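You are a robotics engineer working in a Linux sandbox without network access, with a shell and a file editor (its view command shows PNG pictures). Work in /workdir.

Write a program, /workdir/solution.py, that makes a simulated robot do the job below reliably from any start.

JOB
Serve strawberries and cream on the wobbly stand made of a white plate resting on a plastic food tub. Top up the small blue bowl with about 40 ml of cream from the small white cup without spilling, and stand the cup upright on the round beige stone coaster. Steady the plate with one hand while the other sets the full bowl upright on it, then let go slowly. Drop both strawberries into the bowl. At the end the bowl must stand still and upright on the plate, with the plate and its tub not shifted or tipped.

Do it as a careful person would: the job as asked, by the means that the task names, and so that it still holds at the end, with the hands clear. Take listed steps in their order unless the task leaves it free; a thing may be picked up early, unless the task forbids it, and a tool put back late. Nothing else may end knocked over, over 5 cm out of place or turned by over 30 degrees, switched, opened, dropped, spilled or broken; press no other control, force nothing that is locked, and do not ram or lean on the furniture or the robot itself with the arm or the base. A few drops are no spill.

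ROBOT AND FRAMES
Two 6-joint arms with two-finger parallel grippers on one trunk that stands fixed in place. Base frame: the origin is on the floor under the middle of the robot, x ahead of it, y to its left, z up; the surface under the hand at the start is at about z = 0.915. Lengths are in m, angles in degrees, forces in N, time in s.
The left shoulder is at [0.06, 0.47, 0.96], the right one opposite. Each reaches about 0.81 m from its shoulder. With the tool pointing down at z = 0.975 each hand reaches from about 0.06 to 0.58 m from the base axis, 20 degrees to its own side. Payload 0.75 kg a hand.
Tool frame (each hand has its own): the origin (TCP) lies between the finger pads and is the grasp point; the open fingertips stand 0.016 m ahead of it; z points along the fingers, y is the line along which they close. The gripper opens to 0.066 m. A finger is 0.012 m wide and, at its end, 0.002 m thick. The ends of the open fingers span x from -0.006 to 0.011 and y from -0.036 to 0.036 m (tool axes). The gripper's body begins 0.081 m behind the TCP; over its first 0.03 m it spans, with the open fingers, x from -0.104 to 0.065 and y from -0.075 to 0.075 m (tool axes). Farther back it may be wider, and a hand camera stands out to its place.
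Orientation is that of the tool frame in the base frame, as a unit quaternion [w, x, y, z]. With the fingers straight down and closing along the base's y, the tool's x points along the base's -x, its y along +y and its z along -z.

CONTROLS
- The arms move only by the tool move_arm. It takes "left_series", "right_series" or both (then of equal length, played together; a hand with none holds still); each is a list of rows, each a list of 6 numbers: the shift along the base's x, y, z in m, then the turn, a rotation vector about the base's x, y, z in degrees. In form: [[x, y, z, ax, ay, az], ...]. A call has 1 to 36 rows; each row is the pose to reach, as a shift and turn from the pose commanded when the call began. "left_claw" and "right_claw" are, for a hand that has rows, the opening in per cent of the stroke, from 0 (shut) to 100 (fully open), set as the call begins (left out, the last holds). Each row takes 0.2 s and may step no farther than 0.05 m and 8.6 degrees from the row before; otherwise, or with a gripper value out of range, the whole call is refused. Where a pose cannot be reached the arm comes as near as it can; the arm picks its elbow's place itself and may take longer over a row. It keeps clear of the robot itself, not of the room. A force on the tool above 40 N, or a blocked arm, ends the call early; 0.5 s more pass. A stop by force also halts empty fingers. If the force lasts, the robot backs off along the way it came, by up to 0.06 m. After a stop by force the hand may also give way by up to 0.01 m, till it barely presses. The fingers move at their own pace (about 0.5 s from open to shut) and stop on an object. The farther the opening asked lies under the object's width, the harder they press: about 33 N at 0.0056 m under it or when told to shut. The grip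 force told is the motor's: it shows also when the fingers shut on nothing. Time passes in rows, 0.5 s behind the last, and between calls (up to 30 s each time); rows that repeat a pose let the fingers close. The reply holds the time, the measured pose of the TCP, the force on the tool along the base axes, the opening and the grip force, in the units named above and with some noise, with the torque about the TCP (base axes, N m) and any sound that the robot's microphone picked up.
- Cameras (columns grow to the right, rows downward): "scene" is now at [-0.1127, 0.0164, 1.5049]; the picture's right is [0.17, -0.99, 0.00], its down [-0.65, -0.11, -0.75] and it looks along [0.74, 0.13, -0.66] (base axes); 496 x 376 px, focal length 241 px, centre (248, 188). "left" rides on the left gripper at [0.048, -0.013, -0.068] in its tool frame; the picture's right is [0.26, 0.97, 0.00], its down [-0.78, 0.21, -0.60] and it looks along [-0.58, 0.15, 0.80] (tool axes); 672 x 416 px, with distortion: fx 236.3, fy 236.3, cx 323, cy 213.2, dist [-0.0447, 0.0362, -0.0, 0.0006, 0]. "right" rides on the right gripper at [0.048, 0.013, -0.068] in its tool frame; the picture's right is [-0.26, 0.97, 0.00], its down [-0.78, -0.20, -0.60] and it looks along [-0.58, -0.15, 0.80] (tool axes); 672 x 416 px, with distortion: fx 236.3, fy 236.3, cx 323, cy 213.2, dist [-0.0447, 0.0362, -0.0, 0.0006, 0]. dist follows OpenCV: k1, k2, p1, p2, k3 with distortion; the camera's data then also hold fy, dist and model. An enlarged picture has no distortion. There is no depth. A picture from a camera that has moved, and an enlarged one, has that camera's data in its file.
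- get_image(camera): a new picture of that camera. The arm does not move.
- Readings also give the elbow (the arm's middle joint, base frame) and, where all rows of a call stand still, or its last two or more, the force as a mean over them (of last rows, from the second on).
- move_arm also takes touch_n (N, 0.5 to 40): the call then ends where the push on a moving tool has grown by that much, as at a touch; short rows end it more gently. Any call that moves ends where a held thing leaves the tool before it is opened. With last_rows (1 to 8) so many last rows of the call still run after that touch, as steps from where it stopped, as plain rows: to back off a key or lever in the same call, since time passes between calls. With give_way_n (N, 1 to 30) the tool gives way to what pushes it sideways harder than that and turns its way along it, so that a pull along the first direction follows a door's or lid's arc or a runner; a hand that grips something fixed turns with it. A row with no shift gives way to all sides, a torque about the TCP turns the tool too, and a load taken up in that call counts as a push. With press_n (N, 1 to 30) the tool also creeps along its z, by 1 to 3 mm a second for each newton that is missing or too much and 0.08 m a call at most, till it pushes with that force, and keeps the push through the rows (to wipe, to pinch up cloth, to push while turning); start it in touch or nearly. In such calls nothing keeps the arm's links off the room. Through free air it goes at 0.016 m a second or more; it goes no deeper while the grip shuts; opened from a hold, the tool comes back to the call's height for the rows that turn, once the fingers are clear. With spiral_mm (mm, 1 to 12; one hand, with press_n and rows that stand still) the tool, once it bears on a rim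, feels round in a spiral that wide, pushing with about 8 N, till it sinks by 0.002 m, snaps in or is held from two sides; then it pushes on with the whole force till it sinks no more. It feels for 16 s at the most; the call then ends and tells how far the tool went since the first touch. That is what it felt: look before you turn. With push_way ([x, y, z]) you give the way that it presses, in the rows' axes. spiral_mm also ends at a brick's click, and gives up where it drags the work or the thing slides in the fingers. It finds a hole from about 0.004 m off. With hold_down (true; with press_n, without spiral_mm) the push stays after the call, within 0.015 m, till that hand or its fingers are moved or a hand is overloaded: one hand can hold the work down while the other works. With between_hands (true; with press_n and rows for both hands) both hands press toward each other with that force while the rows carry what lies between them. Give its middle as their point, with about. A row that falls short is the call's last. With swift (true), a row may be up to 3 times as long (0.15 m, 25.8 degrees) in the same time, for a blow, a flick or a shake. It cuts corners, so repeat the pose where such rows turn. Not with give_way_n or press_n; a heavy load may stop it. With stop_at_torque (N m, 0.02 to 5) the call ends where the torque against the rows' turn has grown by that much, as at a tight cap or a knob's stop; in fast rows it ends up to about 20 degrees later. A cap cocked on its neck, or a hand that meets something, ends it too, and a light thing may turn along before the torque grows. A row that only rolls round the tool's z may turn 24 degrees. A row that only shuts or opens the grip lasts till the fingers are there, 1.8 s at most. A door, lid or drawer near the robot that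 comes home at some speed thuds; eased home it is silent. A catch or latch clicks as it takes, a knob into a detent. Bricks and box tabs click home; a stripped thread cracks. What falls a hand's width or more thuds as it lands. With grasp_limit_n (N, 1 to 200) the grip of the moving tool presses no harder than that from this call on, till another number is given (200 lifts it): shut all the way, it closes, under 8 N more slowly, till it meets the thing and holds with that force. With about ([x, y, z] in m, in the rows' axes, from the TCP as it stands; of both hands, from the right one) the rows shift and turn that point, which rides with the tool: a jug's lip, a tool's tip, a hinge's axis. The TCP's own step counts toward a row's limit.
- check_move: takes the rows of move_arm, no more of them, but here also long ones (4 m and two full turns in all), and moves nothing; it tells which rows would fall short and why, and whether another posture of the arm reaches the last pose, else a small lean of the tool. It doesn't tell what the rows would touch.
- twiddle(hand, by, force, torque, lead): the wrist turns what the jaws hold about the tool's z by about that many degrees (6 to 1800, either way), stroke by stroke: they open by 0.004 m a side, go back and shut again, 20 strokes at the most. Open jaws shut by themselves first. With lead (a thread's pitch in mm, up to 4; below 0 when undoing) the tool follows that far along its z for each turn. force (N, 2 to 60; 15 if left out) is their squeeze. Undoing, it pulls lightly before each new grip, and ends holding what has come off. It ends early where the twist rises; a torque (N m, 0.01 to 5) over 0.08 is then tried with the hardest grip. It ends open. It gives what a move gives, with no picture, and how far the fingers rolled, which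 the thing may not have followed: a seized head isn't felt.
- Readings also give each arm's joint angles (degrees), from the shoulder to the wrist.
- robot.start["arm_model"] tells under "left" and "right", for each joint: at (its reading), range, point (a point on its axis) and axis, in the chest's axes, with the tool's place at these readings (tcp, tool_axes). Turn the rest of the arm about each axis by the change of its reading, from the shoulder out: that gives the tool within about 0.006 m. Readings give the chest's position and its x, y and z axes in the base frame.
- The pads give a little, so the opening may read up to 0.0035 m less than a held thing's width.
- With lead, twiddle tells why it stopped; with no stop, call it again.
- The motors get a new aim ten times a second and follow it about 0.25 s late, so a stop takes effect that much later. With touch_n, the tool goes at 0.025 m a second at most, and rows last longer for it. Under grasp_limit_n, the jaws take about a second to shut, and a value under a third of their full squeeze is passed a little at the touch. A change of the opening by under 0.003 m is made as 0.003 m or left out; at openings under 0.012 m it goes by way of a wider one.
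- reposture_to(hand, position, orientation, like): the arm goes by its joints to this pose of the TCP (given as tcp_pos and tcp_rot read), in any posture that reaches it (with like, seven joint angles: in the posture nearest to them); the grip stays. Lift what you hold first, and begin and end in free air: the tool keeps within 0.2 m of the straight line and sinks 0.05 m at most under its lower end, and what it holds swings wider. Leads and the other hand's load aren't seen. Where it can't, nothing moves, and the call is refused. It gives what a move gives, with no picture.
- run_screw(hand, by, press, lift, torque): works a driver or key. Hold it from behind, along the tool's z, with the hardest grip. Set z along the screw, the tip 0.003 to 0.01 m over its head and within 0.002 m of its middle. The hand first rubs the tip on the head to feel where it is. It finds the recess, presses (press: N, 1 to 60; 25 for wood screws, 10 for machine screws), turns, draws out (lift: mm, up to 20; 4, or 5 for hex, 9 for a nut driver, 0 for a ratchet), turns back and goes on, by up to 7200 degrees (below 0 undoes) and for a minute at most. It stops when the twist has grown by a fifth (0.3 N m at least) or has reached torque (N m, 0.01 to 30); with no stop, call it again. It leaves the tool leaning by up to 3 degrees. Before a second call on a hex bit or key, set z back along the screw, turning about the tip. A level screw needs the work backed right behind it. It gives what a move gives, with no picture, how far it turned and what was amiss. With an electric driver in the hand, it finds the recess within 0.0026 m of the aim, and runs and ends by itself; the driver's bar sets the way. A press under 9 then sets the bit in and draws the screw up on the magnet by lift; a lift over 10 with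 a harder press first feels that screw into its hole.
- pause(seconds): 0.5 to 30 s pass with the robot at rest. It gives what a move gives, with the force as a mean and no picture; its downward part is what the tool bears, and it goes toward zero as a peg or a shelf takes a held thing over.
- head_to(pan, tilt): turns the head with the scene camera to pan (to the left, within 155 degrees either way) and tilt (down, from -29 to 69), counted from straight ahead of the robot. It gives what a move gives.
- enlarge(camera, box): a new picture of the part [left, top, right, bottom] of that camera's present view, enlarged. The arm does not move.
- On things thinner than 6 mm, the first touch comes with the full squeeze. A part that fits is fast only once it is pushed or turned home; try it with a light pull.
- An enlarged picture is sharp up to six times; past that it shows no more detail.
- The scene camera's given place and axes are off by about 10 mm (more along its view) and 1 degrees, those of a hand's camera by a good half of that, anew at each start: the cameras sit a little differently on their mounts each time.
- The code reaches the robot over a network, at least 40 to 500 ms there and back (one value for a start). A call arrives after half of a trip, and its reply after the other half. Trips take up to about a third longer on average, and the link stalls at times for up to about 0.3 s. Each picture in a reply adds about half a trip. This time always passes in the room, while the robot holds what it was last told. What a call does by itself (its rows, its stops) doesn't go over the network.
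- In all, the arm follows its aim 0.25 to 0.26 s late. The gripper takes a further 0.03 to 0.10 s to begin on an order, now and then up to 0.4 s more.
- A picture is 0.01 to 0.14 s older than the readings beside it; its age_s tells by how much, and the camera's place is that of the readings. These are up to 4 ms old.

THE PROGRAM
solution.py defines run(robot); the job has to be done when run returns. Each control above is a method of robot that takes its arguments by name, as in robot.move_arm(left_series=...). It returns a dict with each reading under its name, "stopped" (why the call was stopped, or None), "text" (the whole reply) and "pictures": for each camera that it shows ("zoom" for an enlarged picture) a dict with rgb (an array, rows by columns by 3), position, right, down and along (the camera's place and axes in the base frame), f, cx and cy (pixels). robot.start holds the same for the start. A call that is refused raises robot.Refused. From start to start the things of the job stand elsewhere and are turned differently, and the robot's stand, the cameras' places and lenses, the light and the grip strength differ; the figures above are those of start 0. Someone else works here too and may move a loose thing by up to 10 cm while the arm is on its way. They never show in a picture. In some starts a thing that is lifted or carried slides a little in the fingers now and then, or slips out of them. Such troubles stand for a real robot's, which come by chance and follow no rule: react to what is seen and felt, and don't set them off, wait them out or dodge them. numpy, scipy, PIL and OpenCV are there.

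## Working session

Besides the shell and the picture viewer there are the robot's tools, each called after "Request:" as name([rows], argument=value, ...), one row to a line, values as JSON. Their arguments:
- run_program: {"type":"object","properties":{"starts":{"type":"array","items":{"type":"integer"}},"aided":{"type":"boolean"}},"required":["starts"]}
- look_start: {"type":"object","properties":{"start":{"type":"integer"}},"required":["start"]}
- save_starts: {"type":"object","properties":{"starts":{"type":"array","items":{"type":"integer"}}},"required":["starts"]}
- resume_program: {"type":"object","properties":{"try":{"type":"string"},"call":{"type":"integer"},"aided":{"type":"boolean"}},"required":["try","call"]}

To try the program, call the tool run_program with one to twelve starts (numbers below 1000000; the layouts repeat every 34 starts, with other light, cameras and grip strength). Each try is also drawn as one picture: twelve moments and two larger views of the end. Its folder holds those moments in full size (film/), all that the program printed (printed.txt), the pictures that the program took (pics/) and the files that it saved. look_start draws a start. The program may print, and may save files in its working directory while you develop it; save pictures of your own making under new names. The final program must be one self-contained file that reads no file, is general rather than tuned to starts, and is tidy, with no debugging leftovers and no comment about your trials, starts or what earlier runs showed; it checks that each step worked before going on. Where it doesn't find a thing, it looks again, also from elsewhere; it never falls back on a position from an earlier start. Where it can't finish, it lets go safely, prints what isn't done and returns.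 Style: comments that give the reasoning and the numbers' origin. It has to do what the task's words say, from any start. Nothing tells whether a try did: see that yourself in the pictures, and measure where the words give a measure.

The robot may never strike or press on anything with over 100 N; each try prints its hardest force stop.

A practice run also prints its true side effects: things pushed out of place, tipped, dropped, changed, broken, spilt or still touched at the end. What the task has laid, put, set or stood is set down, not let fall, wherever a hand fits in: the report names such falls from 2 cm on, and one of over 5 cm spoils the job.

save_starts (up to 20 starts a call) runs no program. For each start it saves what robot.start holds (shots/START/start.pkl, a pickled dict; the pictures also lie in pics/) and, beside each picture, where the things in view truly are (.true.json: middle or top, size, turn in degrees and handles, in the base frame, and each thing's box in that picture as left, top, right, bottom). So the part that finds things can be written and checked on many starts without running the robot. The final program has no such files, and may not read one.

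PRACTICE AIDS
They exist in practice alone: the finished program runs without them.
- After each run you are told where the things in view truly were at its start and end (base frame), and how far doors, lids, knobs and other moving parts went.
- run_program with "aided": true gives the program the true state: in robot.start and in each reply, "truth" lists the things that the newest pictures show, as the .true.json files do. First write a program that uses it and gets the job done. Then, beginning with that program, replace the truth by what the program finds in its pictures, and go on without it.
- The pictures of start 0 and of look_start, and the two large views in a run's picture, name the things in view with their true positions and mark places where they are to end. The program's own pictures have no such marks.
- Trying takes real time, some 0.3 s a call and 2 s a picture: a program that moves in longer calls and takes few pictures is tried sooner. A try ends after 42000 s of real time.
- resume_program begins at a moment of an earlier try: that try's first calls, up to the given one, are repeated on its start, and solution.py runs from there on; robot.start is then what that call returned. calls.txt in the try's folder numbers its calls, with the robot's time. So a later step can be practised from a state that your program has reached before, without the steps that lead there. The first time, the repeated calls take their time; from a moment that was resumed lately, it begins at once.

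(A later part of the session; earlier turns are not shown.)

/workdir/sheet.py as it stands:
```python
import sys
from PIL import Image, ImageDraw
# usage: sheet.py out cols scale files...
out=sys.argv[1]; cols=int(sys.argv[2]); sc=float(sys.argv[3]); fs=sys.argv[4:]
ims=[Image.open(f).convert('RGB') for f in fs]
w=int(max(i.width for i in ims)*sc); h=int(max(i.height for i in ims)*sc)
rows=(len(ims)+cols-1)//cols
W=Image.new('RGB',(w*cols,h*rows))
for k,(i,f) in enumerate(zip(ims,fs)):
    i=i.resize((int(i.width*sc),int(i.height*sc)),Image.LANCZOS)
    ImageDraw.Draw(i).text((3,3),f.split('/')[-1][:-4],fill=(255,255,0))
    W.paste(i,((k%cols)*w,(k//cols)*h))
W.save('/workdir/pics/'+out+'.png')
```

Request:
run_program(starts=[59,60,62,63,65,66,67,68,69,70,71,72], aided=true)

```text
start 59: the program ran to its end; ended at 757 s after 486 calls; force stops 0; side effects: none; picture: runs/025_start59/film.png
truly, at the start (base frame, m): toothpick cup middle [0.597, -0.433, 0.94], turned -36.0 degrees; meal bowl middle [0.297, -0.18, 0.945], turned 88.0 degrees; sandstone coaster middle [0.57, -0.22, 0.918], turned 90.0 degrees; side plate middle [0.41, -0.09, 0.988], turned 90.0 degrees; hulled strawberry middle [0.37, 0.27, 0.933], turned 90.0 degrees; hulled strawberry middle [0.4, 0.15, 0.933], turned 90.0 degrees; television middle [0.412, -0.685, 1.093], turned 90.0 degrees; television plug middle [0.305, -0.774, 0.994], turned -180.0 degrees; bread roll middle [0.448, 0.48, 0.962]; television cord middle [0.337, -0.642, 0.933]; coupon book middle [0.455, 0.515, 0.937], turned 74.0 degrees; crossword book middle [0.45, 0.485, 0.921], turned 78.0 degrees
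truly, at the end (base frame, m): toothpick cup middle [0.578, -0.229, 0.947], turned 31.0 degrees; meal bowl middle [0.409, -0.086, 1.013], turned 87.0 degrees; sandstone coaster middle [0.57, -0.22, 0.918], turned 90.0 degrees; side plate middle [0.41, -0.089, 0.988], turned 90.0 degrees; hulled strawberry middle [0.427, -0.093, 1.019], turned 59.0 degrees; hulled strawberry middle [0.398, -0.073, 1.006], turned 37.0 degrees; television middle [0.412, -0.685, 1.093], turned 90.0 degrees; television cord middle [0.337, -0.642, 0.933]; television power button middle [0.414, -0.394, 1.005], slid to -0.0 (shut 0.0, open 0.002); bread roll middle [0.448, 0.48, 0.962]; television plug middle [0.305, -0.774, 0.994], turned -180.0 degrees; coupon book middle [0.455, 0.515, 0.937], turned 74.0 degrees; crossword book middle [0.45, 0.485, 0.921], turned 78.0 degrees; lid middle [0.52, -0.64, 1.001], turned 90.0 degrees; fish oil bottle middle [0.52, -0.64, 0.96], turned 90.0 degrees
truly, parts that move: television power button slides from 0 (shut) to 2 (open) mm: -0 at the start, -0 to -0 on the way, -0 at the end; island linen top drawer slides from 0 (shut) to 400 (open) mm: 0 at the start, 0 to 0 on the way, 0 at the end; remote power button slides from 0 (shut) to 2 (open) mm: -0 at the start, -0 to -0 on the way, -0 at the end; island pan drawer slides from 0 (shut) to 400 (open) mm: 0 at the start, 0 to 0 on the way, 0 at the end
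Poured 39 ml of cream.
Trouble: the strawberry does not show in the bowl.
Trouble: the strawberry is nowhere to be seen.
Trouble: the strawberry is nowhere to be seen.
Trouble: the strawberry is nowhere to be seen.
Trouble: the strawberry is nowhere to be seen.
Trouble: the strawberry is nowhere to be seen.
Not done: dropping the second strawberry in, checking the result.

start 60: the program ran to its end; ended at 362 s after 205 calls; force stops 0; side effects: none; picture: runs/025_start60/film.png
truly, at the start (base frame, m): toothpick cup middle [0.665, -0.286, 0.94], turned 2.0 degrees; meal bowl middle [0.426, -0.243, 0.945], turned -137.0 degrees; sandstone coaster middle [0.62, -0.17, 0.918], turned 90.0 degrees; side plate middle [0.46, -0.04, 0.988], turned 90.0 degrees; hulled strawberry middle [0.42, 0.32, 0.933], turned 90.0 degrees; hulled strawberry middle [0.45, 0.2, 0.933], turned 90.0 degrees; television plug middle [0.355, -0.724, 0.994], turned -180.0 degrees; television middle [0.459, -0.635, 1.093], turned 90.0 degrees; bread roll middle [0.498, 0.53, 0.962]; television cord middle [0.386, -0.592, 0.933]; coupon book middle [0.505, 0.565, 0.937], turned 74.0 degrees; crossword book middle [0.5, 0.535, 0.921], turned 78.0 degrees; soda maker middle [0.522, -1.04, 1.12], turned 90.0 degrees
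truly, at the end (base frame, m): toothpick cup middle [0.628, -0.18, 0.947], turned 46.0 degrees; meal bowl middle [0.458, -0.037, 1.013], turned -121.0 degrees; sandstone coaster middle [0.62, -0.17, 0.918], turned 90.0 degrees; side plate middle [0.46, -0.038, 0.988], turned 90.0 degrees; hulled strawberry middle [0.473, -0.047, 1.016], turned 129.0 degrees; hulled strawberry middle [0.441, -0.035, 1.016], turned 58.0 degrees; television middle [0.459, -0.635, 1.093], turned 90.0 degrees; television cord middle [0.386, -0.592, 0.933]; bread roll middle [0.498, 0.53, 0.962]; coupon book middle [0.505, 0.565, 0.937], turned 74.0 degrees; crossword book middle [0.5, 0.535, 0.921], turned 78.0 degrees
truly, parts that move: television power button slides from 0 (shut) to 2 (open) mm: -0 at the start, -0 to -0 on the way, -0 at the end; island linen top drawer slides from 0 (shut) to 400 (open) mm: 0 at the start, 0 to 0 on the way, 0 at the end; island pan drawer slides from 0 (shut) to 400 (open) mm: 0 at the start, 0 to 0 on the way, 0 at the end
Poured 39 ml of cream.
The strawberries and cream are served.

start 62: the program ran to its end; ended at 448 s after 260 calls; force stops 0; side effects: none; picture: runs/025_start62/film.png
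truly, at the start (base frame, m): toothpick cup middle [0.682, -0.339, 0.94], turned 41.0 degrees; meal bowl middle [0.422, -0.302, 0.945], turned -87.0 degrees; sandstone coaster middle [0.67, -0.22, 0.918], turned 90.0 degrees; side plate middle [0.51, -0.09, 0.988], turned 90.0 degrees; hulled strawberry middle [0.47, 0.27, 0.933], turned 90.0 degrees; hulled strawberry middle [0.5, 0.15, 0.933], turned 90.0 degrees; television power button middle [0.51, -0.394, 1.005], slid to -0.0 (shut 0.0, open 0.002); bread roll middle [0.548, 0.48, 0.962]; coupon book middle [0.555, 0.515, 0.937], turned 74.0 degrees; crossword book middle [0.55, 0.485, 0.921], turned 78.0 degrees; food tub middle [0.51, -0.09, 0.945], turned 90.0 degrees
truly, at the end (base frame, m): toothpick cup middle [0.674, -0.219, 0.947], turned 91.0 degrees; meal bowl middle [0.512, -0.086, 1.013], turned -108.0 degrees; sandstone coaster middle [0.67, -0.22, 0.918], turned 90.0 degrees; side plate middle [0.51, -0.089, 0.988], turned 90.0 degrees; hulled strawberry middle [0.525, -0.075, 1.016], turned 118.0 degrees; hulled strawberry middle [0.497, -0.096, 1.016], turned 145.0 degrees; television cord middle [0.436, -0.641, 0.933]; television middle [0.51, -0.685, 1.093], turned 90.0 degrees; bread roll middle [0.548, 0.48, 0.962]; coupon book middle [0.555, 0.515, 0.937], turned 74.0 degrees; crossword book middle [0.55, 0.485, 0.921], turned 78.0 degrees
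truly, parts that move: television power button slides from 0 (shut) to 2 (open) mm: -0 at the start, -0 to -0 on the way, -0 at the end; island linen top drawer slides from 0 (shut) to 400 (open) mm: 0 at the start, 0 to 0 on the way, 0 at the end; island pan drawer slides from 0 (shut) to 400 (open) mm: 0 at the start, 0 to 0 on the way, 0 at the end
Poured 39 ml of cream.
Trouble: the right arm stopped: stopped in row 10 (right hand): the held thing left the tool; the commanded pose is now the measured one.
Trouble: the bowl has slid in the fingers.
The strawberries and cream are served.

start 63: the program ran to its end; ended at 362 s after 223 calls; force stops 0; side effects: none; picture: runs/025_start63/film.png
truly, at the start (base frame, m): toothpick cup middle [0.57, -0.287, 0.94], turned 6.0 degrees; meal bowl middle [0.414, -0.149, 0.945], turned 97.0 degrees; sandstone coaster middle [0.57, -0.12, 0.918], turned 90.0 degrees; side plate middle [0.41, 0.01, 0.988], turned 90.0 degrees; hulled strawberry middle [0.37, 0.37, 0.933], turned 90.0 degrees; hulled strawberry middle [0.4, 0.25, 0.933], turned 90.0 degrees; television plug middle [0.305, -0.674, 0.994], turned -180.0 degrees; television middle [0.41, -0.585, 1.093], turned 90.0 degrees; television cord middle [0.336, -0.542, 0.933]; food tub middle [0.41, 0.01, 0.945], turned 90.0 degrees; soda maker middle [0.472, -0.99, 1.12], turned 90.0 degrees; wrapped straw middle [0.57, 0.19, 0.918], turned 82.0 degrees; television power button middle [0.41, -0.294, 1.005], slid to -0.0 (shut 0.0, open 0.002)
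truly, at the end (base frame, m): toothpick cup middle [0.583, -0.12, 0.947], turned 59.0 degrees; meal bowl middle [0.411, 0.015, 1.013], turned 123.0 degrees; sandstone coaster middle [0.57, -0.12, 0.918], turned 90.0 degrees; side plate middle [0.411, 0.011, 0.988], turned 90.0 degrees; hulled strawberry middle [0.401, 0.031, 1.016], turned 95.0 degrees; hulled strawberry middle [0.429, 0.017, 1.016], turned 15.0 degrees; television middle [0.41, -0.585, 1.093], turned 90.0 degrees; television plug middle [0.305, -0.674, 0.994], turned -180.0 degrees; television cord middle [0.336, -0.542, 0.933]; bread roll middle [0.448, 0.58, 0.962]; television power button middle [0.41, -0.294, 1.005], slid to -0.0 (shut 0.0, open 0.002); crossword book middle [0.45, 0.585, 0.921], turned 78.0 degrees; coupon book middle [0.455, 0.615, 0.937], turned 74.0 degrees
truly, parts that move: television power button slides from 0 (shut) to 2 (open) mm: -0 at the start, -0 to -0 on the way, -0 at the end; island linen top drawer slides from 0 (shut) to 400 (open) mm: 0 at the start, 0 to 0 on the way, 0 at the end; remote power button slides from 0 (shut) to 2 (open) mm: -0 at the start, -0 to -0 on the way, -0 at the end; island pan drawer slides from 0 (shut) to 400 (open) mm: 0 at the start, 0 to 0 on the way, 0 at the end
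Poured 39 ml of cream.
The strawberries and cream are served.

start 65: the program ran to its end; ended at 442 s after 228 calls; force stops 0; side effects: none; picture: runs/025_start65/film.png
truly, at the start (base frame, m): toothpick cup middle [0.58, -0.221, 0.94], turned -4.0 degrees; meal bowl middle [0.346, -0.206, 0.945], turned 58.0 degrees; sandstone coaster middle [0.57, -0.12, 0.918], turned 90.0 degrees; side plate middle [0.41, 0.01, 0.988], turned 90.0 degrees; hulled strawberry middle [0.37, 0.37, 0.933], turned 90.0 degrees; hulled strawberry middle [0.4, 0.25, 0.933], turned 90.0 degrees; television plug middle [0.305, -0.673, 0.994], turned -180.0 degrees; television middle [0.41, -0.585, 1.093], turned 90.0 degrees; bread roll middle [0.448, 0.58, 0.962]; television cord middle [0.336, -0.541, 0.933]; crossword book middle [0.45, 0.585, 0.921], turned 78.0 degrees; coupon book middle [0.455, 0.615, 0.937], turned 74.0 degrees; soda maker middle [0.473, -0.99, 1.12], turned 90.0 degrees
truly, at the end (base frame, m): toothpick cup middle [0.572, -0.118, 0.947], turned 46.0 degrees; meal bowl middle [0.41, 0.015, 1.013], turned 81.0 degrees; sandstone coaster middle [0.57, -0.12, 0.918], turned 90.0 degrees; side plate middle [0.41, 0.011, 0.988], turned 90.0 degrees; hulled strawberry middle [0.399, 0.028, 1.016], turned 113.0 degrees; hulled strawberry middle [0.427, 0.014, 1.016], turned 6.0 degrees; television middle [0.41, -0.585, 1.093], turned 90.0 degrees; television plug middle [0.305, -0.673, 0.994], turned -180.0 degrees; television cord middle [0.336, -0.541, 0.933]; bread roll middle [0.448, 0.58, 0.962]; crossword book middle [0.45, 0.585, 0.921], turned 78.0 degrees; coupon book middle [0.455, 0.615, 0.937], turned 74.0 degrees
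truly, parts that move: television power button slides from 0 (shut) to 2 (open) mm: -0 at the start, -0 to -0 on the way, -0 at the end; island linen top drawer slides from 0 (shut) to 400 (open) mm: 0 at the start, 0 to 0 on the way, 0 at the end; island pan drawer slides from 0 (shut) to 400 (open) mm: 0 at the start, 0 to 0 on the way, 0 at the end
Trouble: the cup has slid in the fingers.
Poured 38 ml of cream.
The strawberries and cream are served.

start 66: the program ran to its end; ended at 389 s after 219 calls; force stops 0; side effects: none; picture: runs/025_start66/film.png
truly, at the start (base frame, m): toothpick cup middle [0.569, -0.288, 0.94], turned -55.0 degrees; meal bowl middle [0.381, -0.125, 0.945], turned 89.0 degrees; sandstone coaster middle [0.57, -0.12, 0.918], turned 90.0 degrees; side plate middle [0.41, 0.01, 0.988], turned 90.0 degrees; hulled strawberry middle [0.37, 0.37, 0.933], turned 90.0 degrees; hulled strawberry middle [0.4, 0.25, 0.933], turned 90.0 degrees; television plug middle [0.305, -0.674, 0.994], turned -180.0 degrees; television middle [0.411, -0.585, 1.093], turned 90.0 degrees; bread roll middle [0.448, 0.58, 0.962]; television cord middle [0.336, -0.542, 0.933]; crossword book middle [0.45, 0.585, 0.921], turned 78.0 degrees; coupon book middle [0.455, 0.615, 0.937], turned 74.0 degrees; soda maker middle [0.472, -0.99, 1.12], turned 90.0 degrees
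truly, at the end (base frame, m): toothpick cup middle [0.573, -0.121, 0.947], turned 7.0 degrees; meal bowl middle [0.414, 0.014, 1.013], turned 107.0 degrees; sandstone coaster middle [0.57, -0.12, 0.918], turned 90.0 degrees; side plate middle [0.411, 0.011, 0.988], turned 90.0 degrees; hulled strawberry middle [0.407, 0.029, 1.017], turned 58.0 degrees; hulled strawberry middle [0.425, -0.001, 1.012], turned -19.0 degrees; television middle [0.411, -0.585, 1.093], turned 90.0 degrees; television plug middle [0.305, -0.674, 0.994], turned -180.0 degrees; television cord middle [0.336, -0.542, 0.933]; bread roll middle [0.448, 0.58, 0.962]; crossword book middle [0.45, 0.585, 0.921], turned 78.0 degrees; coupon book middle [0.455, 0.615, 0.937], turned 74.0 degrees
truly, parts that move: television power button slides from 0 (shut) to 2 (open) mm: -0 at the start, -0 to -0 on the way, -0 at the end; island linen top drawer slides from 0 (shut) to 400 (open) mm: 0 at the start, 0 to 0 on the way, 0 at the end; island pan drawer slides from 0 (shut) to 400 (open) mm: 0 at the start, 0 to 0 on the way, 0 at the end
Poured 41 ml of cream.
The strawberries and cream are served.

start 67: the program ran to its end; ended at 675 s after 1091 calls; force stops 0; side effects: none; picture: runs/025_start67/film.png
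truly, at the start (base frame, m): toothpick cup middle [0.608, -0.373, 0.94], turned -32.0 degrees; meal bowl middle [0.413, -0.18, 0.945], turned 74.0 degrees; sandstone coaster middle [0.57, -0.17, 0.918], turned 90.0 degrees; side plate middle [0.41, -0.04, 0.988], turned 90.0 degrees; hulled strawberry middle [0.37, 0.32, 0.933], turned 90.0 degrees; hulled strawberry middle [0.4, 0.2, 0.933], turned 90.0 degrees; television middle [0.41, -0.635, 1.093], turned 90.0 degrees; television plug middle [0.305, -0.724, 0.994], turned -180.0 degrees; bread roll middle [0.448, 0.53, 0.962]; television cord middle [0.336, -0.592, 0.933]; coupon book middle [0.455, 0.565, 0.937], turned 74.0 degrees; crossword book middle [0.45, 0.535, 0.921], turned 78.0 degrees; soda maker middle [0.472, -1.04, 1.12], turned 90.0 degrees
truly, at the end (base frame, m): toothpick cup middle [0.608, -0.373, 0.94], turned -32.0 degrees; meal bowl middle [0.413, -0.18, 0.945], turned 74.0 degrees; sandstone coaster middle [0.57, -0.17, 0.918], turned 90.0 degrees; side plate middle [0.41, -0.04, 0.988], turned 90.0 degrees; hulled strawberry middle [0.37, 0.32, 0.933], turned 90.0 degrees; hulled strawberry middle [0.4, 0.2, 0.933], turned 90.0 degrees; television middle [0.41, -0.635, 1.093], turned 90.0 degrees; television cord middle [0.336, -0.592, 0.933]; television plug middle [0.305, -0.724, 0.994], turned -180.0 degrees; bread roll middle [0.448, 0.53, 0.962]; television power button middle [0.41, -0.344, 1.005], slid to -0.0 (shut 0.0, open 0.002); coupon book middle [0.455, 0.565, 0.937], turned 74.0 degrees; crossword book middle [0.45, 0.535, 0.921], turned 78.0 degrees
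truly, parts that move: television power button slides from 0 (shut) to 2 (open) mm: -0 at the start, -0 to -0 on the way, -0 at the end
Trouble: TypeError("unsupported operand type(s) for -: 'float' and 'NoneType'").
Trouble: TypeError("unsupported operand type(s) for -: 'float' and 'NoneType'").
Trouble: TypeError("unsupported operand type(s) for -: 'float' and 'NoneType'").
Trouble: TypeError("unsupported operand type(s) for -: 'float' and 'NoneType'").
Trouble: TypeError("unsupported operand type(s) for -: 'float' and 'NoneType'").
Trouble: TypeError("unsupported operand type(s) for -: 'float' and 'NoneType'").
Not done: finding the things, topping up the bowl, standing the cup on the coaster, setting the bowl on the plate, dropping the first strawberry in, dropping the second strawberry in, checking the result.

start 68: the simulator could not run this start; take another

start 69: the program ran to its end; ended at 448 s after 222 calls; force stops 0; side effects: none; picture: runs/025_start69/film.png
truly, at the start (base frame, m): toothpick cup middle [0.588, -0.285, 0.94], turned 23.0 degrees; meal bowl middle [0.305, -0.142, 0.945], turned -111.0 degrees; sandstone coaster middle [0.57, -0.12, 0.918], turned 90.0 degrees; side plate middle [0.41, 0.01, 0.988], turned 90.0 degrees; hulled strawberry middle [0.37, 0.37, 0.933], turned 90.0 degrees; hulled strawberry middle [0.4, 0.25, 0.933], turned 90.0 degrees; television plug middle [0.305, -0.673, 0.994], turned -180.0 degrees; television middle [0.41, -0.585, 1.093], turned 90.0 degrees; bread roll middle [0.448, 0.58, 0.962]; television cord middle [0.336, -0.541, 0.933]; crossword book middle [0.45, 0.585, 0.921], turned 78.0 degrees; coupon book middle [0.455, 0.615, 0.937], turned 74.0 degrees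; soda maker middle [0.473, -0.99, 1.12], turned 90.0 degrees
truly, at the end (base frame, m): toothpick cup middle [0.579, -0.13, 0.947], turned 88.0 degrees; meal bowl middle [0.413, 0.013, 1.013], turned -111.0 degrees; sandstone coaster middle [0.57, -0.12, 0.918], turned 90.0 degrees; side plate middle [0.41, 0.011, 0.988], turned 90.0 degrees; hulled strawberry middle [0.401, 0.03, 1.017], turned 89.0 degrees; hulled strawberry middle [0.409, -0.005, 1.017], turned 78.0 degrees; television middle [0.41, -0.585, 1.093], turned 90.0 degrees; television plug middle [0.305, -0.673, 0.994], turned -180.0 degrees; television cord middle [0.336, -0.541, 0.933]; bread roll middle [0.448, 0.58, 0.962]; crossword book middle [0.45, 0.585, 0.921], turned 78.0 degrees; coupon book middle [0.455, 0.615, 0.937], turned 74.0 degrees
truly, parts that move: television power button slides from 0 (shut) to 2 (open) mm: -0 at the start, -0 to -0 on the way, -0 at the end; island linen top drawer slides from 0 (shut) to 400 (open) mm: 0 at the start, 0 to 0 on the way, 0 at the end; island pan drawer slides from 0 (shut) to 400 (open) mm: 0 at the start, 0 to 0 on the way, 0 at the end
Poured 39 ml of cream.
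The strawberries and cream are served.

start 70: the program ran to its end; ended at 377 s after 229 calls; force stops 0; side effects: none; picture: runs/025_start70/film.png
truly, at the start (base frame, m): toothpick cup middle [0.585, -0.354, 0.94], turned 4.0 degrees; meal bowl middle [0.429, -0.225, 0.945], turned 5.0 degrees; sandstone coaster middle [0.57, -0.17, 0.918], turned 90.0 degrees; side plate middle [0.41, -0.04, 0.988], turned 90.0 degrees; hulled strawberry middle [0.37, 0.32, 0.933], turned 90.0 degrees; hulled strawberry middle [0.4, 0.2, 0.933], turned 90.0 degrees; bread roll middle [0.448, 0.53, 0.962]; television power button middle [0.41, -0.344, 1.005], slid to -0.0 (shut 0.0, open 0.002); coupon book middle [0.455, 0.565, 0.937], turned 74.0 degrees; crossword book middle [0.45, 0.535, 0.921], turned 78.0 degrees; food tub middle [0.41, -0.04, 0.945], turned 90.0 degrees; television middle [0.41, -0.635, 1.093], turned 90.0 degrees
truly, at the end (base frame, m): toothpick cup middle [0.579, -0.179, 0.947], turned 64.0 degrees; meal bowl middle [0.41, -0.04, 1.013], turned 24.0 degrees; sandstone coaster middle [0.57, -0.17, 0.918], turned 90.0 degrees; side plate middle [0.41, -0.039, 0.988], turned 90.0 degrees; hulled strawberry middle [0.42, -0.054, 1.016], turned 117.0 degrees; hulled strawberry middle [0.397, -0.029, 1.017], turned 65.0 degrees; television middle [0.41, -0.635, 1.093], turned 90.0 degrees; television cord middle [0.336, -0.592, 0.933]; television plug middle [0.305, -0.724, 0.994], turned -180.0 degrees; bread roll middle [0.448, 0.53, 0.962]; coupon book middle [0.455, 0.565, 0.937], turned 74.0 degrees; crossword book middle [0.45, 0.535, 0.921], turned 78.0 degrees
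truly, parts that move: television power button slides from 0 (shut) to 2 (open) mm: -0 at the start, -0 to -0 on the way, -0 at the end; island linen top drawer slides from 0 (shut) to 400 (open) mm: 0 at the start, 0 to 0 on the way, 0 at the end; island pan drawer slides from 0 (shut) to 400 (open) mm: 0 at the start, 0 to 0 on the way, 0 at the end
Poured 40 ml of cream.
The strawberries and cream are served.

start 71: the program ran to its end; ended at 406 s after 222 calls; force stops 0; side effects: none; picture: runs/025_start71/film.png
truly, at the start (base frame, m): toothpick cup middle [0.561, -0.246, 0.94], turned 55.0 degrees; meal bowl middle [0.424, -0.156, 0.945], turned 121.0 degrees; sandstone coaster middle [0.57, -0.12, 0.918], turned 90.0 degrees; side plate middle [0.41, 0.01, 0.988], turned 90.0 degrees; hulled strawberry middle [0.37, 0.37, 0.933], turned 90.0 degrees; hulled strawberry middle [0.4, 0.25, 0.933], turned 90.0 degrees; television plug middle [0.305, -0.674, 0.994], turned -180.0 degrees; television middle [0.411, -0.585, 1.093], turned 90.0 degrees; bread roll middle [0.448, 0.58, 0.962]; television cord middle [0.336, -0.542, 0.933]; crossword book middle [0.45, 0.585, 0.921], turned 78.0 degrees; coupon book middle [0.455, 0.615, 0.937], turned 74.0 degrees; soda maker middle [0.472, -0.99, 1.12], turned 90.0 degrees
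truly, at the end (base frame, m): toothpick cup middle [0.584, -0.119, 0.947], turned 109.0 degrees; meal bowl middle [0.412, 0.016, 1.013], turned 152.0 degrees; sandstone coaster middle [0.57, -0.12, 0.918], turned 90.0 degrees; side plate middle [0.41, 0.011, 0.988], turned 90.0 degrees; hulled strawberry middle [0.406, 0.032, 1.016], turned 31.0 degrees; hulled strawberry middle [0.411, -0.003, 1.016], turned 112.0 degrees; television middle [0.411, -0.585, 1.093], turned 90.0 degrees; television plug middle [0.305, -0.674, 0.994], turned -180.0 degrees; television cord middle [0.336, -0.542, 0.933]; bread roll middle [0.448, 0.58, 0.962]; crossword book middle [0.45, 0.585, 0.921], turned 78.0 degrees; coupon book middle [0.455, 0.615, 0.937], turned 74.0 degrees
truly, parts that move: television power button slides from 0 (shut) to 2 (open) mm: -0 at the start, -0 to -0 on the way, -0 at the end; island linen top drawer slides from 0 (shut) to 400 (open) mm: 0 at the start, 0 to 0 on the way, 0 at the end; island pan drawer slides from 0 (shut) to 400 (open) mm: 0 at the start, 0 to 0 on the way, 0 at the end
Poured 40 ml of cream.
The strawberries and cream are served.

start 72: the simulator could not run this start; take another
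```

```bash
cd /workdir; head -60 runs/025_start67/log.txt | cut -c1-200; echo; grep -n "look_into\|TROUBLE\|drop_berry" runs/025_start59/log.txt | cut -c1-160
```

```text
[   0.0 c0] == survey (real 0)
[  20.9 c20]     located plate False None vs truth 
[  20.9 c22]   f001 seek_coast sup 0.21 seen 1.00 exp 1.00 score 0.06/0.02 chi 0 d [-14.9  -2.1  -0.1] 
[  20.9 c23]   f002 seek_coast sup 0.39 seen 1.00 exp 1.00 score 0.14/0.02 chi 0 d [-6.6  8.   0. ] 
[  20.9 c24]   f003 seek_coast sup 0.23 seen 1.00 exp 1.00 score 0.07/0.04 chi 1 d [24.3 -2.7  0. ] 
[  20.9 c25]   f004 seek_coast sup 0.17 seen 1.00 exp 1.00 score 0.06/0.03 chi 0 d [ -9.  -13.6   0.3] 
[  24.8 c29]   f005 seek_coast sup 0.36 seen 1.00 exp 1.00 score 0.12/0.05 chi 0 d [-6.   4.9  0.1] 
[  24.8 c30]   f006 seek_coast sup 0.14 seen 1.00 exp 1.00 score 0.03/0.00 chi 1 d [-25.3   0.   -0.2] 
[  24.8 c31]   f007 seek_coast sup 0.52 seen 0.30 exp 0.35 score 0.06/0.00 chi 0 d [-3.1  5.9 -0.1] 
[  24.8 c32]   f008 seek_coast sup 0.21 seen 0.73 exp 0.76 score 0.04/0.04 chi 0 d [-1.2  0.7  0. ] 
[  28.7 c36]   f009 seek_coast sup 0.35 seen 1.00 exp 1.00 score 0.09/0.03 chi 0 d [-14.2  -0.2  -0.4] 
[  28.7 c37]   f010 seek_coast sup 0.36 seen 1.00 exp 1.00 score 0.13/0.04 chi 0 d [-5.7  6.1 -0.1] 
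[  28.7 c38]   f011 seek_coast sup 0.34 seen 1.00 exp 1.00 score 0.10/0.04 chi 1 d [17.9 14.1  0. ] 
[  28.7 c39]   f012 seek_coast sup 0.15 seen 1.00 exp 1.00 score 0.03/0.02 chi 0 d [11.9 -7.7  0.3] 
[  32.5 c43]   f013 seek_coast sup 0.32 seen 1.00 exp 1.00 score 0.12/0.03 chi 0 d [-4.6  5.7 -0.2] 
[  32.5 c44]   f014 seek_coast sup 0.27 seen 1.00 exp 1.00 score 0.07/0.03 chi 1 d [-21.3  -4.7  -0.3] 
[  32.5 c45]   f015 seek_coast sup 0.23 seen 1.00 exp 1.00 score 0.07/0.05 chi 0 d [18.1 -2.   0.2] 
[  32.5 c46]   f016 seek_coast sup 0.22 seen 1.00 exp 1.00 score 0.07/0.04 chi 0 d [-14.2 -13.2  -0.5] 
[  36.4 c48]     located coaster False None vs truth 
[  36.4 c50]   f017 seek_bowl sup 0.51 seen 1.00 exp 1.00 score 0.18/0.07 chi 1 d [-0.8  3.2 -1.8] 
[  36.4 c51]   f018 seek_bowl sup 0.21 seen 1.00 exp 1.00 score 0.04/0.03 chi 2 d [-33.2  18.1  -0.2] 
[  36.4 c52]   f019 seek_bowl sup 0.14 seen 1.00 exp 1.00 score 0.03/0.03 chi 1 d [  4.7 -23.1   0. ] 
[  39.7 c56]   f020 seek_bowl sup 0.49 seen 1.00 exp 1.00 score 0.17/0.15 chi 1 d [ 1.7 -0.6 -1.8] 
[  39.7 c57]   f021 seek_bowl sup 0.24 seen 1.00 exp 1.00 score 0.06/0.02 chi 2 d [-46.4  -0.   -0.1] 
[  39.7 c58]   f022 seek_bowl sup 0.18 seen 1.00 exp 1.00 score 0.04/0.00 chi 1 d [20.  13.   0.3] 
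[  43.3 c62]   f023 seek_bowl sup 0.64 seen 1.00 exp 1.00 score 0.22/0.16 chi 2 d [-0.  -0.  -3.1] 
[  43.3 c63]   f024 seek_bowl sup 0.18 seen 1.00 exp 1.00 score 0.04/0.02 chi 1 d [-27.    3.2  -0.8] 
[  43.3 c64]   f025 seek_bowl sup 0.12 seen 1.00 exp 1.00 score 0.02/0.02 chi 1 d [26.3  8.3  0.3] 
[  46.6 c68]   f026 seek_bowl sup 0.53 seen 1.00 exp 1.00 score 0.18/0.08 chi 1 d [ 0.1  1.4 -1.5] 
[  46.6 c69]   f027 seek_bowl sup 0.18 seen 1.00 exp 1.00 score 0.04/0.02 chi 1 d [-23.8  23.    0.4] 
[  46.6 c70]   f028 seek_bowl sup 0.18 seen 1.00 exp 1.00 score 0.04/0.03 chi 0 d [ 12.2 -13.6   0.2] 
[  49.9 c72]     located bowl False None vs truth 
[  49.9 c74]   f029 seek_cup sup 0.23 seen 1.00 exp 1.00 score 0.07/0.04 chi 1 d [-6.7 18.  -0.7] 
[  49.9 c75]   f030 seek_cup sup 0.32 seen 1.00 exp 1.00 score 0.11/0.08 chi 1 d [-7.6  2.1 -1.5] 
[  49.9 c76]   f031 seek_cup sup 0.16 seen 1.00 exp 1.00 score 0.05/0.04 chi 0 d [-1.4 12.6 -0.7] 
[  49.9 c77]   f032 seek_cup sup 0.19 seen 1.00 exp 1.00 score 0.05/0.03 chi 0 d [11.1 -0.1  0.6] 
[  53.9 c81]   f033 seek_cup sup 0.35 seen 1.00 exp 1.00 score 0.12/0.11 chi 0 d [-1.4  1.  -1. ] 
[  53.9 c82]   f034 seek_cup sup 0.19 seen 1.00 exp 1.00 score 0.05/0.04 chi 0 d [ 9.2  2.2 -0.3] 
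[  53.9 c83]   f035 seek_cup sup 0.24 seen 1.00 exp 1.00 score 0.07/0.03 chi 0 d [ 3.8 14.4 -0.2] 
[  53.9 c84]   f036 seek_cup sup 0.18 seen 1.00 exp 0.97 score 0.06/0.04 chi 1 d [-18.   -6.1  -0.9] 
[  58.2 c88]   f037 seek_cup sup 0.41 seen 1.00 exp 1.00 score 0.15/0.06 chi 7 d [-6.5  2.4 -5.4] 
[  58.2 c89]   f038 seek_cup sup 0.16 seen 1.00 exp 1.00 score 0.05/0.03 chi 0 d [-1.8 13.3 -0.1] 
[  58.2 c90]   f039 seek_cup sup 0.19 seen 1.00 exp 1.00 score 0.05/0.03 chi 0 d [ 0.4 14.1 -1. ] 
[  58.2 c91]   f040 seek_cup sup 0.23 seen 1.00 exp 1.00 score 0.07/0.05 chi 1 d [-29.8  12.5   0.1] 
[  62.4 c95]   f041 seek_cup sup 0.38 seen 1.00 exp 1.00 score 0.14/0.09 chi 3 d [ 3.1 -0.9 -3.2] 
[  62.4 c96]   f042 seek_cup sup 0.23 seen 1.00 exp 1.00 score 0.07/0.03 chi 0 d [16.4  2.   0.2] 
[  62.4 c97]   f043 seek_cup sup 0.25 seen 1.00 exp 1.00 score 0.07/0.06 chi 0 d [1.7 0.7 1. ] 
[  62.4 c98]   f044 seek_cup sup 0.10 seen 1.00 exp 1.00 score 0.03/0.02 chi 1 d [19.8 10.3  0.1] 
[  66.4 c100]     located cup False None vs truth 
[  66.4 c102]   f045 seek_straw sup 0.71 seen 1.00 exp 1.00 score 0.27/0.14 chi 0 d [ 7.4 -0.9 -1. ] 
[  66.4 c102]     located strawberry True [343.4 299.1 915. ] vs truth [-26.6 -20.9]
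[  66.4 c104]   f046 seek_straw sup 0.57 seen 1.00 exp 1.00 score 0.22/0.18 chi 0 d [ 4.2  3.4 -0.9] 
[  69.8 c108]   f047 seek_straw sup 0.67 seen 1.00 exp 1.00 score 0.25/0.22 chi 0 d [ 2.  -2.1 -0.7] 
[  72.3 c110]     located strawberry True [370.  185.9 915. ] vs truth [-30.  -14.1]
[  72.3 c112]   f048 find_television sup 0.54 seen 1.00 exp 1.00 score 0.20/0.07 chi 0 d [ 4.5  7.  -0. ] 
[  72.3 c112] TROUBLE (error) in survey Traceback (most recent call last):
  File "solution.py", line 2104, in new
    r = old(self, *a, **k)
  File "solution.py", line 2012, in survey
    self.scene.find_television()

19:[  11.6 c23]     look_into bowl 0.026811641192253162
23:[  11.6 c24]     look_into cup 0.030980015221726182
108:[ 113.1 c73]     look_into bowl 0.03552384470528963
326:[ 309.6 c191] == drop_berry left (real 1331)
349:[ 336.4 c202]     look_into bowl True
371:[ 357.7 c212] == drop_berry left (real 1483)
405:[ 400.7 c229]     look_into bowl False
406:[ 400.7 c229] TROUBLE in add_berry the strawberry does not show in the bowl
432:[ 427.5 c252]     look_into bowl False
455:[ 473.8 c278] TROUBLE in bring_berry the strawberry is nowhere to be seen
481:[ 498.6 c301]     look_into bowl False
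504:[ 540.3 c327] TROUBLE in bring_berry the strawberry is nowhere to be seen
530:[ 565.1 c350]     look_into bowl False
553:[ 608.3 c376] TROUBLE in bring_berry the strawberry is nowhere to be seen
587:[ 638.2 c404]     look_into bowl False
610:[ 685.2 c432] TROUBLE in bring_berry the strawberry is nowhere to be seen
644:[ 713.8 c460]     look_into bowl False
667:[ 757.0 c486] TROUBLE in bring_berry the strawberry is nowhere to be seen
```

View /workdir/runs/025_start67/pics/000_scene.png

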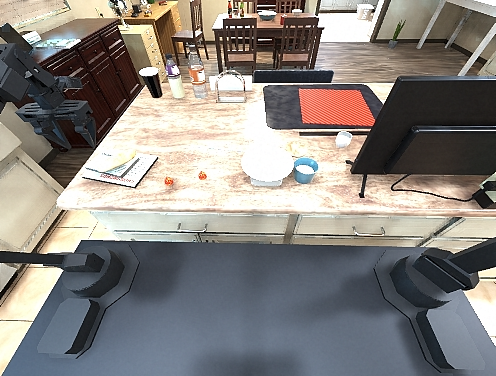

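```bash
cd /workdir && ls runs/025_start67/pics | head -20 | tr '\n' ' '; P=runs/025_start67; python3 sheet.py a 3 1.0 $(ls $P/pics/*.png | sed -n 4,5p) $P/f002_* $P/f017_* $P/f030_* $P/f047_*; python3 - <<'EOF'
import glob,cv2,numpy as np
run='runs/025_start59'
calls=[int(l.split()[0]) for l in open(run+'/calls.txt') if 'enlarge' in l or 'get_image' in l]
pic=dict(zip(calls,[f[:-5] for f in sorted(glob.glob(run+'/pics/*.json'))[3:]]))
print([c for c in calls if 195<c<255])
cs=[c for c in calls if c in(202,) or 218<c<=229 or 243<c<=252]
print(cs)
ims=[cv2.resize(cv2.imread(pic[c]+'.png'),(496,340)) for c in cs]
for im,c in zip(ims,cs): cv2.putText(im,str(c),(5,25),0,.8,(0,255,255),2)
ims+=[ims[0]*0]*(-len(ims)%4)
cv2.imwrite('pics/b.png',cv2.resize(np.vstack([np.hstack(ims[i:i+4]) for i in range(0,len(ims),4)]),None,fx=.75,fy=.75))
EOF
```

```text
000_left.json 000_left.png 000_right.json 000_right.png 000_scene.json 000_scene.png 010_scene.json 010_scene.png 011_zoom.json 011_zoom.png 013_scene.json 013_scene.png 014_zoom.json 014_zoom.png 016_scene.json 016_scene.png 017_zoom.json 017_zoom.png 019_scene.json 019_scene.png [196, 202, 205, 206, 208, 215, 217, 223, 226, 227, 228, 230, 231, 232, 233, 234, 236, 237, 239, 240, 242, 243, 245, 246, 249, 250, 251, 253]
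[202, 223, 226, 227, 228, 245, 246, 249, 250, 251]
```

View /workdir/pics/a.png

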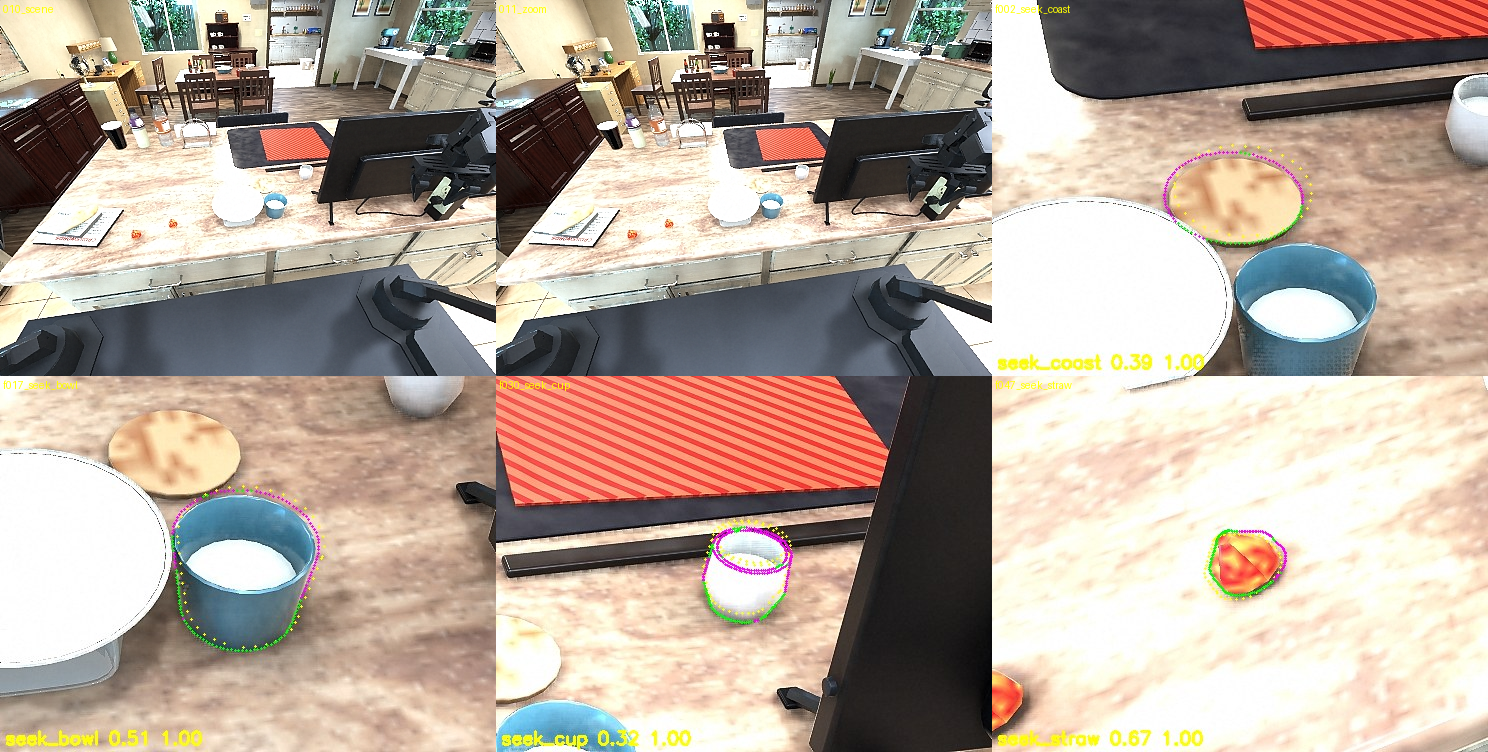

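View /workdir/pics/b.png

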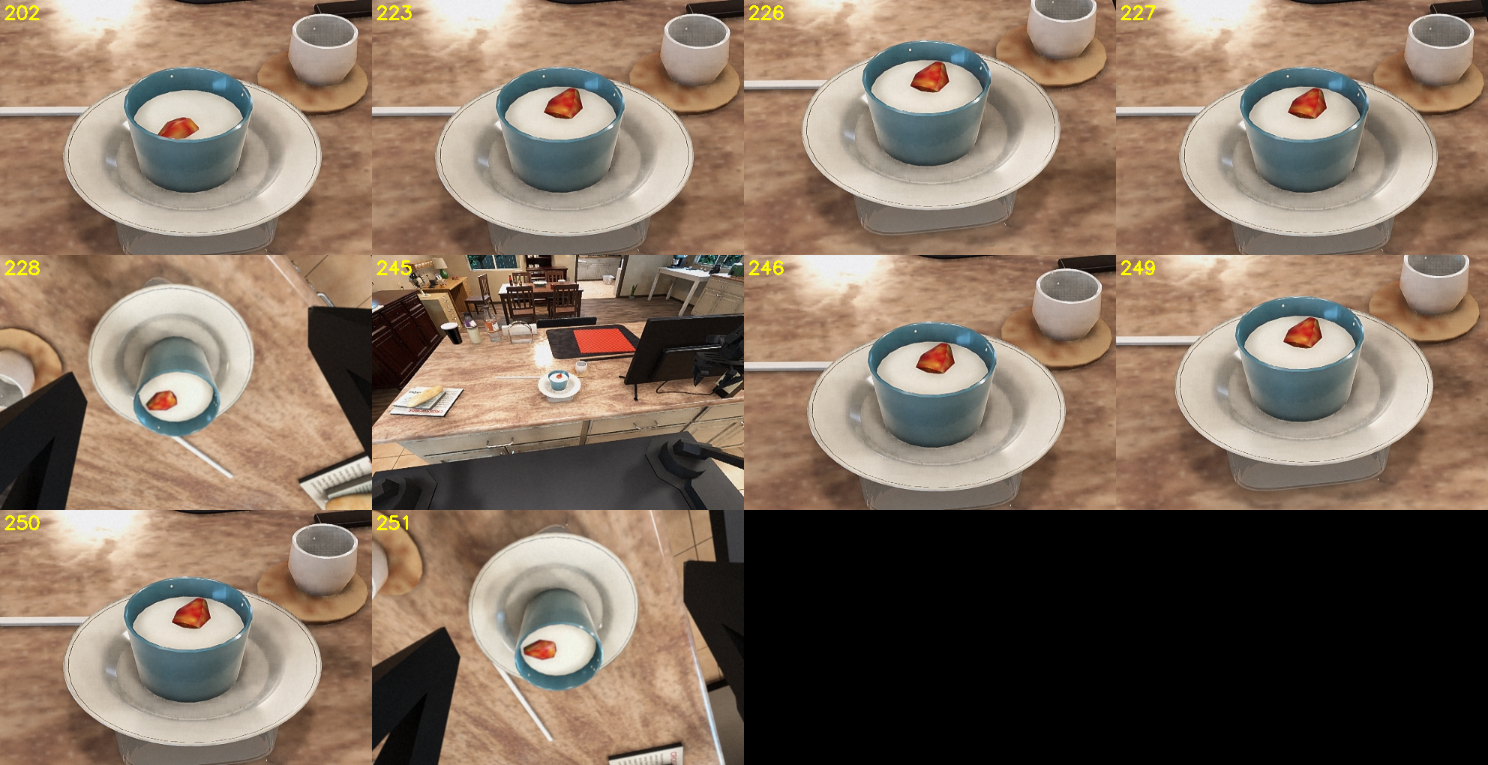

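Request:
save_starts(starts=[67,100,101,102,103,104,105,106,107,108,109,110,111,112,113,114,115,116,117,118])

```text
shots/67: start.pkl, pics/000_scene.true.json, pics/000_right.true.json, pics/000_left.true.json
shots/100: start.pkl, pics/000_scene.true.json, pics/000_right.true.json, pics/000_left.true.json
shots/101: start.pkl, pics/000_scene.true.json, pics/000_right.true.json, pics/000_left.true.json
shots/102: start.pkl, pics/000_scene.true.json, pics/000_right.true.json, pics/000_left.true.json
shots/103: start.pkl, pics/000_scene.true.json, pics/000_right.true.json, pics/000_left.true.json
shots/104: start.pkl, pics/000_scene.true.json, pics/000_right.true.json, pics/000_left.true.json
shots/105: start.pkl, pics/000_scene.true.json, pics/000_right.true.json, pics/000_left.true.json
shots/106: start.pkl, pics/000_scene.true.json, pics/000_right.true.json, pics/000_left.true.json
shots/107: start.pkl, pics/000_scene.true.json, pics/000_right.true.json, pics/000_left.true.json
shots/108: start.pkl, pics/000_scene.true.json, pics/000_right.true.json, pics/000_left.true.json
shots/109: start.pkl, pics/000_scene.true.json, pics/000_right.true.json, pics/000_left.true.json
shots/110: start.pkl, pics/000_scene.true.json, pics/000_right.true.json, pics/000_left.true.json
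shots/111: start.pkl, pics/000_scene.true.json, pics/000_right.true.json, pics/000_left.true.json
shots/112: start.pkl, pics/000_scene.true.json, pics/000_right.true.json, pics/000_left.true.json
shots/113: start.pkl, pics/000_scene.true.json, pics/000_right.true.json, pics/000_left.true.json
shots/114: start.pkl, pics/000_scene.true.json, pics/000_right.true.json, pics/000_left.true.json
shots/115: start.pkl, pics/000_scene.true.json, pics/000_right.true.json, pics/000_left.true.json
shots/116: start.pkl, pics/000_scene.true.json, pics/000_right.true.json, pics/000_left.true.json
shots/117: start.pkl, pics/000_scene.true.json, pics/000_right.true.json, pics/000_left.true.json
shots/118: start.pkl, pics/000_scene.true.json, pics/000_right.true.json, pics/000_left.true.json
```

```bash
cd /workdir; ls shots | sort -n | tr '\n' ' '; ls shots/100 shots/100/pics; head -c 700 shots/100/pics/000_scene.true.json
```

```text
0 2 3 4 5 6 7 8 9 10 11 12 13 14 15 16 17 18 19 22 23 25 26 28 29 30 31 32 33 34 35 67 100 101 102 103 104 105 106 107 108 109 110 111 112 113 114 115 116 117 118 shots/100:
pics
start.pkl

shots/100/pics:
000_left.json
000_left.png
000_left.true.json
000_right.json
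000_right.png
000_right.true.json
000_scene.json
000_scene.png
000_scene.true.json
{"time_s": 0.0, "things": [{"name": "toothpick cup", "centre": [0.569, -0.288, 0.94], "size": [0.06, 0.06, 0.05], "yaw": -55.0, "tilt": 0, "foot_top_z": [0.915, 0.965], "box": [345, 144, 362, 164]}, {"name": "meal bowl", "centre": [0.381, -0.125, 0.945], "size": [0.088, 0.084, 0.06], "yaw": 89.0, "tilt": 0, "foot_top_z": [0.915, 0.975], "box": [296, 171, 326, 203]}, {"name": "sandstone coaster", "centre": [0.57, -0.12, 0.918], "size": [0.099, 0.099, 0.007], "yaw": 90.0, "tilt": 0, "foot_top_z": [0.915, 0.922], "box": [292, 145, 318, 164]}, {"name": "side plate", "centre": [0.41, 0.01, 0.988], "size": [0.184, 0.184, 0.02], "yaw": 90.0, "tilt": 0, "foot_top_z": [0.978, 0.998], "box": [238, 146
```

Request:
save_starts(starts=[119,120,121,124,125,127,128,130,131,132,133,134,135,136,137,138,139,140,141,142])

```text
shots/119: start.pkl, pics/000_scene.true.json, pics/000_right.true.json, pics/000_left.true.json
shots/120: start.pkl, pics/000_scene.true.json, pics/000_right.true.json, pics/000_left.true.json
shots/121: start.pkl, pics/000_scene.true.json, pics/000_right.true.json, pics/000_left.true.json
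shots/124: start.pkl, pics/000_scene.true.json, pics/000_right.true.json, pics/000_left.true.json
shots/125: start.pkl, pics/000_scene.true.json, pics/000_right.true.json, pics/000_left.true.json
shots/127: start.pkl, pics/000_scene.true.json, pics/000_right.true.json, pics/000_left.true.json
shots/128: start.pkl, pics/000_scene.true.json, pics/000_right.true.json, pics/000_left.true.json
shots/130: start.pkl, pics/000_scene.true.json, pics/000_right.true.json, pics/000_left.true.json
shots/131: start.pkl, pics/000_scene.true.json, pics/000_right.true.json, pics/000_left.true.json
shots/132: start.pkl, pics/000_scene.true.json, pics/000_right.true.json, pics/000_left.true.json
shots/133: start.pkl, pics/000_scene.true.json, pics/000_right.true.json, pics/000_left.true.json
start 134: the simulator could not run this start; take another
shots/135: start.pkl, pics/000_scene.true.json, pics/000_right.true.json, pics/000_left.true.json
shots/136: start.pkl, pics/000_scene.true.json, pics/000_right.true.json, pics/000_left.true.json
shots/137: start.pkl, pics/000_scene.true.json, pics/000_right.true.json, pics/000_left.true.json
shots/138: start.pkl, pics/000_scene.true.json, pics/000_right.true.json, pics/000_left.true.json
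shots/139: start.pkl, pics/000_scene.true.json, pics/000_right.true.json, pics/000_left.true.json
shots/140: start.pkl, pics/000_scene.true.json, pics/000_right.true.json, pics/000_left.true.json
shots/141: start.pkl, pics/000_scene.true.json, pics/000_right.true.json, pics/000_left.true.json
shots/142: start.pkl, pics/000_scene.true.json, pics/000_right.true.json, pics/000_left.true.json
```

Request:
save_starts(starts=[143,144,145,146,147,148,149,150,151,152,153,154,155,158,159,161,162,164,165,166])

```text
shots/143: start.pkl, pics/000_scene.true.json, pics/000_right.true.json, pics/000_left.true.json
shots/144: start.pkl, pics/000_scene.true.json, pics/000_right.true.json, pics/000_left.true.json
shots/145: start.pkl, pics/000_scene.true.json, pics/000_right.true.json, pics/000_left.true.json
shots/146: start.pkl, pics/000_scene.true.json, pics/000_right.true.json, pics/000_left.true.json
shots/147: start.pkl, pics/000_scene.true.json, pics/000_right.true.json, pics/000_left.true.json
shots/148: start.pkl, pics/000_scene.true.json, pics/000_right.true.json, pics/000_left.true.json
shots/149: start.pkl, pics/000_scene.true.json, pics/000_right.true.json, pics/000_left.true.json
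shots/150: start.pkl, pics/000_scene.true.json, pics/000_right.true.json, pics/000_left.true.json
shots/151: start.pkl, pics/000_scene.true.json, pics/000_right.true.json, pics/000_left.true.json
shots/152: start.pkl, pics/000_scene.true.json, pics/000_right.true.json, pics/000_left.true.json
shots/153: start.pkl, pics/000_scene.true.json, pics/000_right.true.json, pics/000_left.true.json
shots/154: start.pkl, pics/000_scene.true.json, pics/000_right.true.json, pics/000_left.true.json
shots/155: start.pkl, pics/000_scene.true.json, pics/000_right.true.json, pics/000_left.true.json
shots/158: start.pkl, pics/000_scene.true.json, pics/000_right.true.json, pics/000_left.true.json
shots/159: start.pkl, pics/000_scene.true.json, pics/000_right.true.json, pics/000_left.true.json
shots/161: start.pkl, pics/000_scene.true.json, pics/000_right.true.json, pics/000_left.true.json
shots/162: start.pkl, pics/000_scene.true.json, pics/000_right.true.json, pics/000_left.true.json
shots/164: start.pkl, pics/000_scene.true.json, pics/000_right.true.json, pics/000_left.true.json
shots/165: start.pkl, pics/000_scene.true.json, pics/000_right.true.json, pics/000_left.true.json
shots/166: start.pkl, pics/000_scene.true.json, pics/000_right.true.json, pics/000_left.true.json
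```

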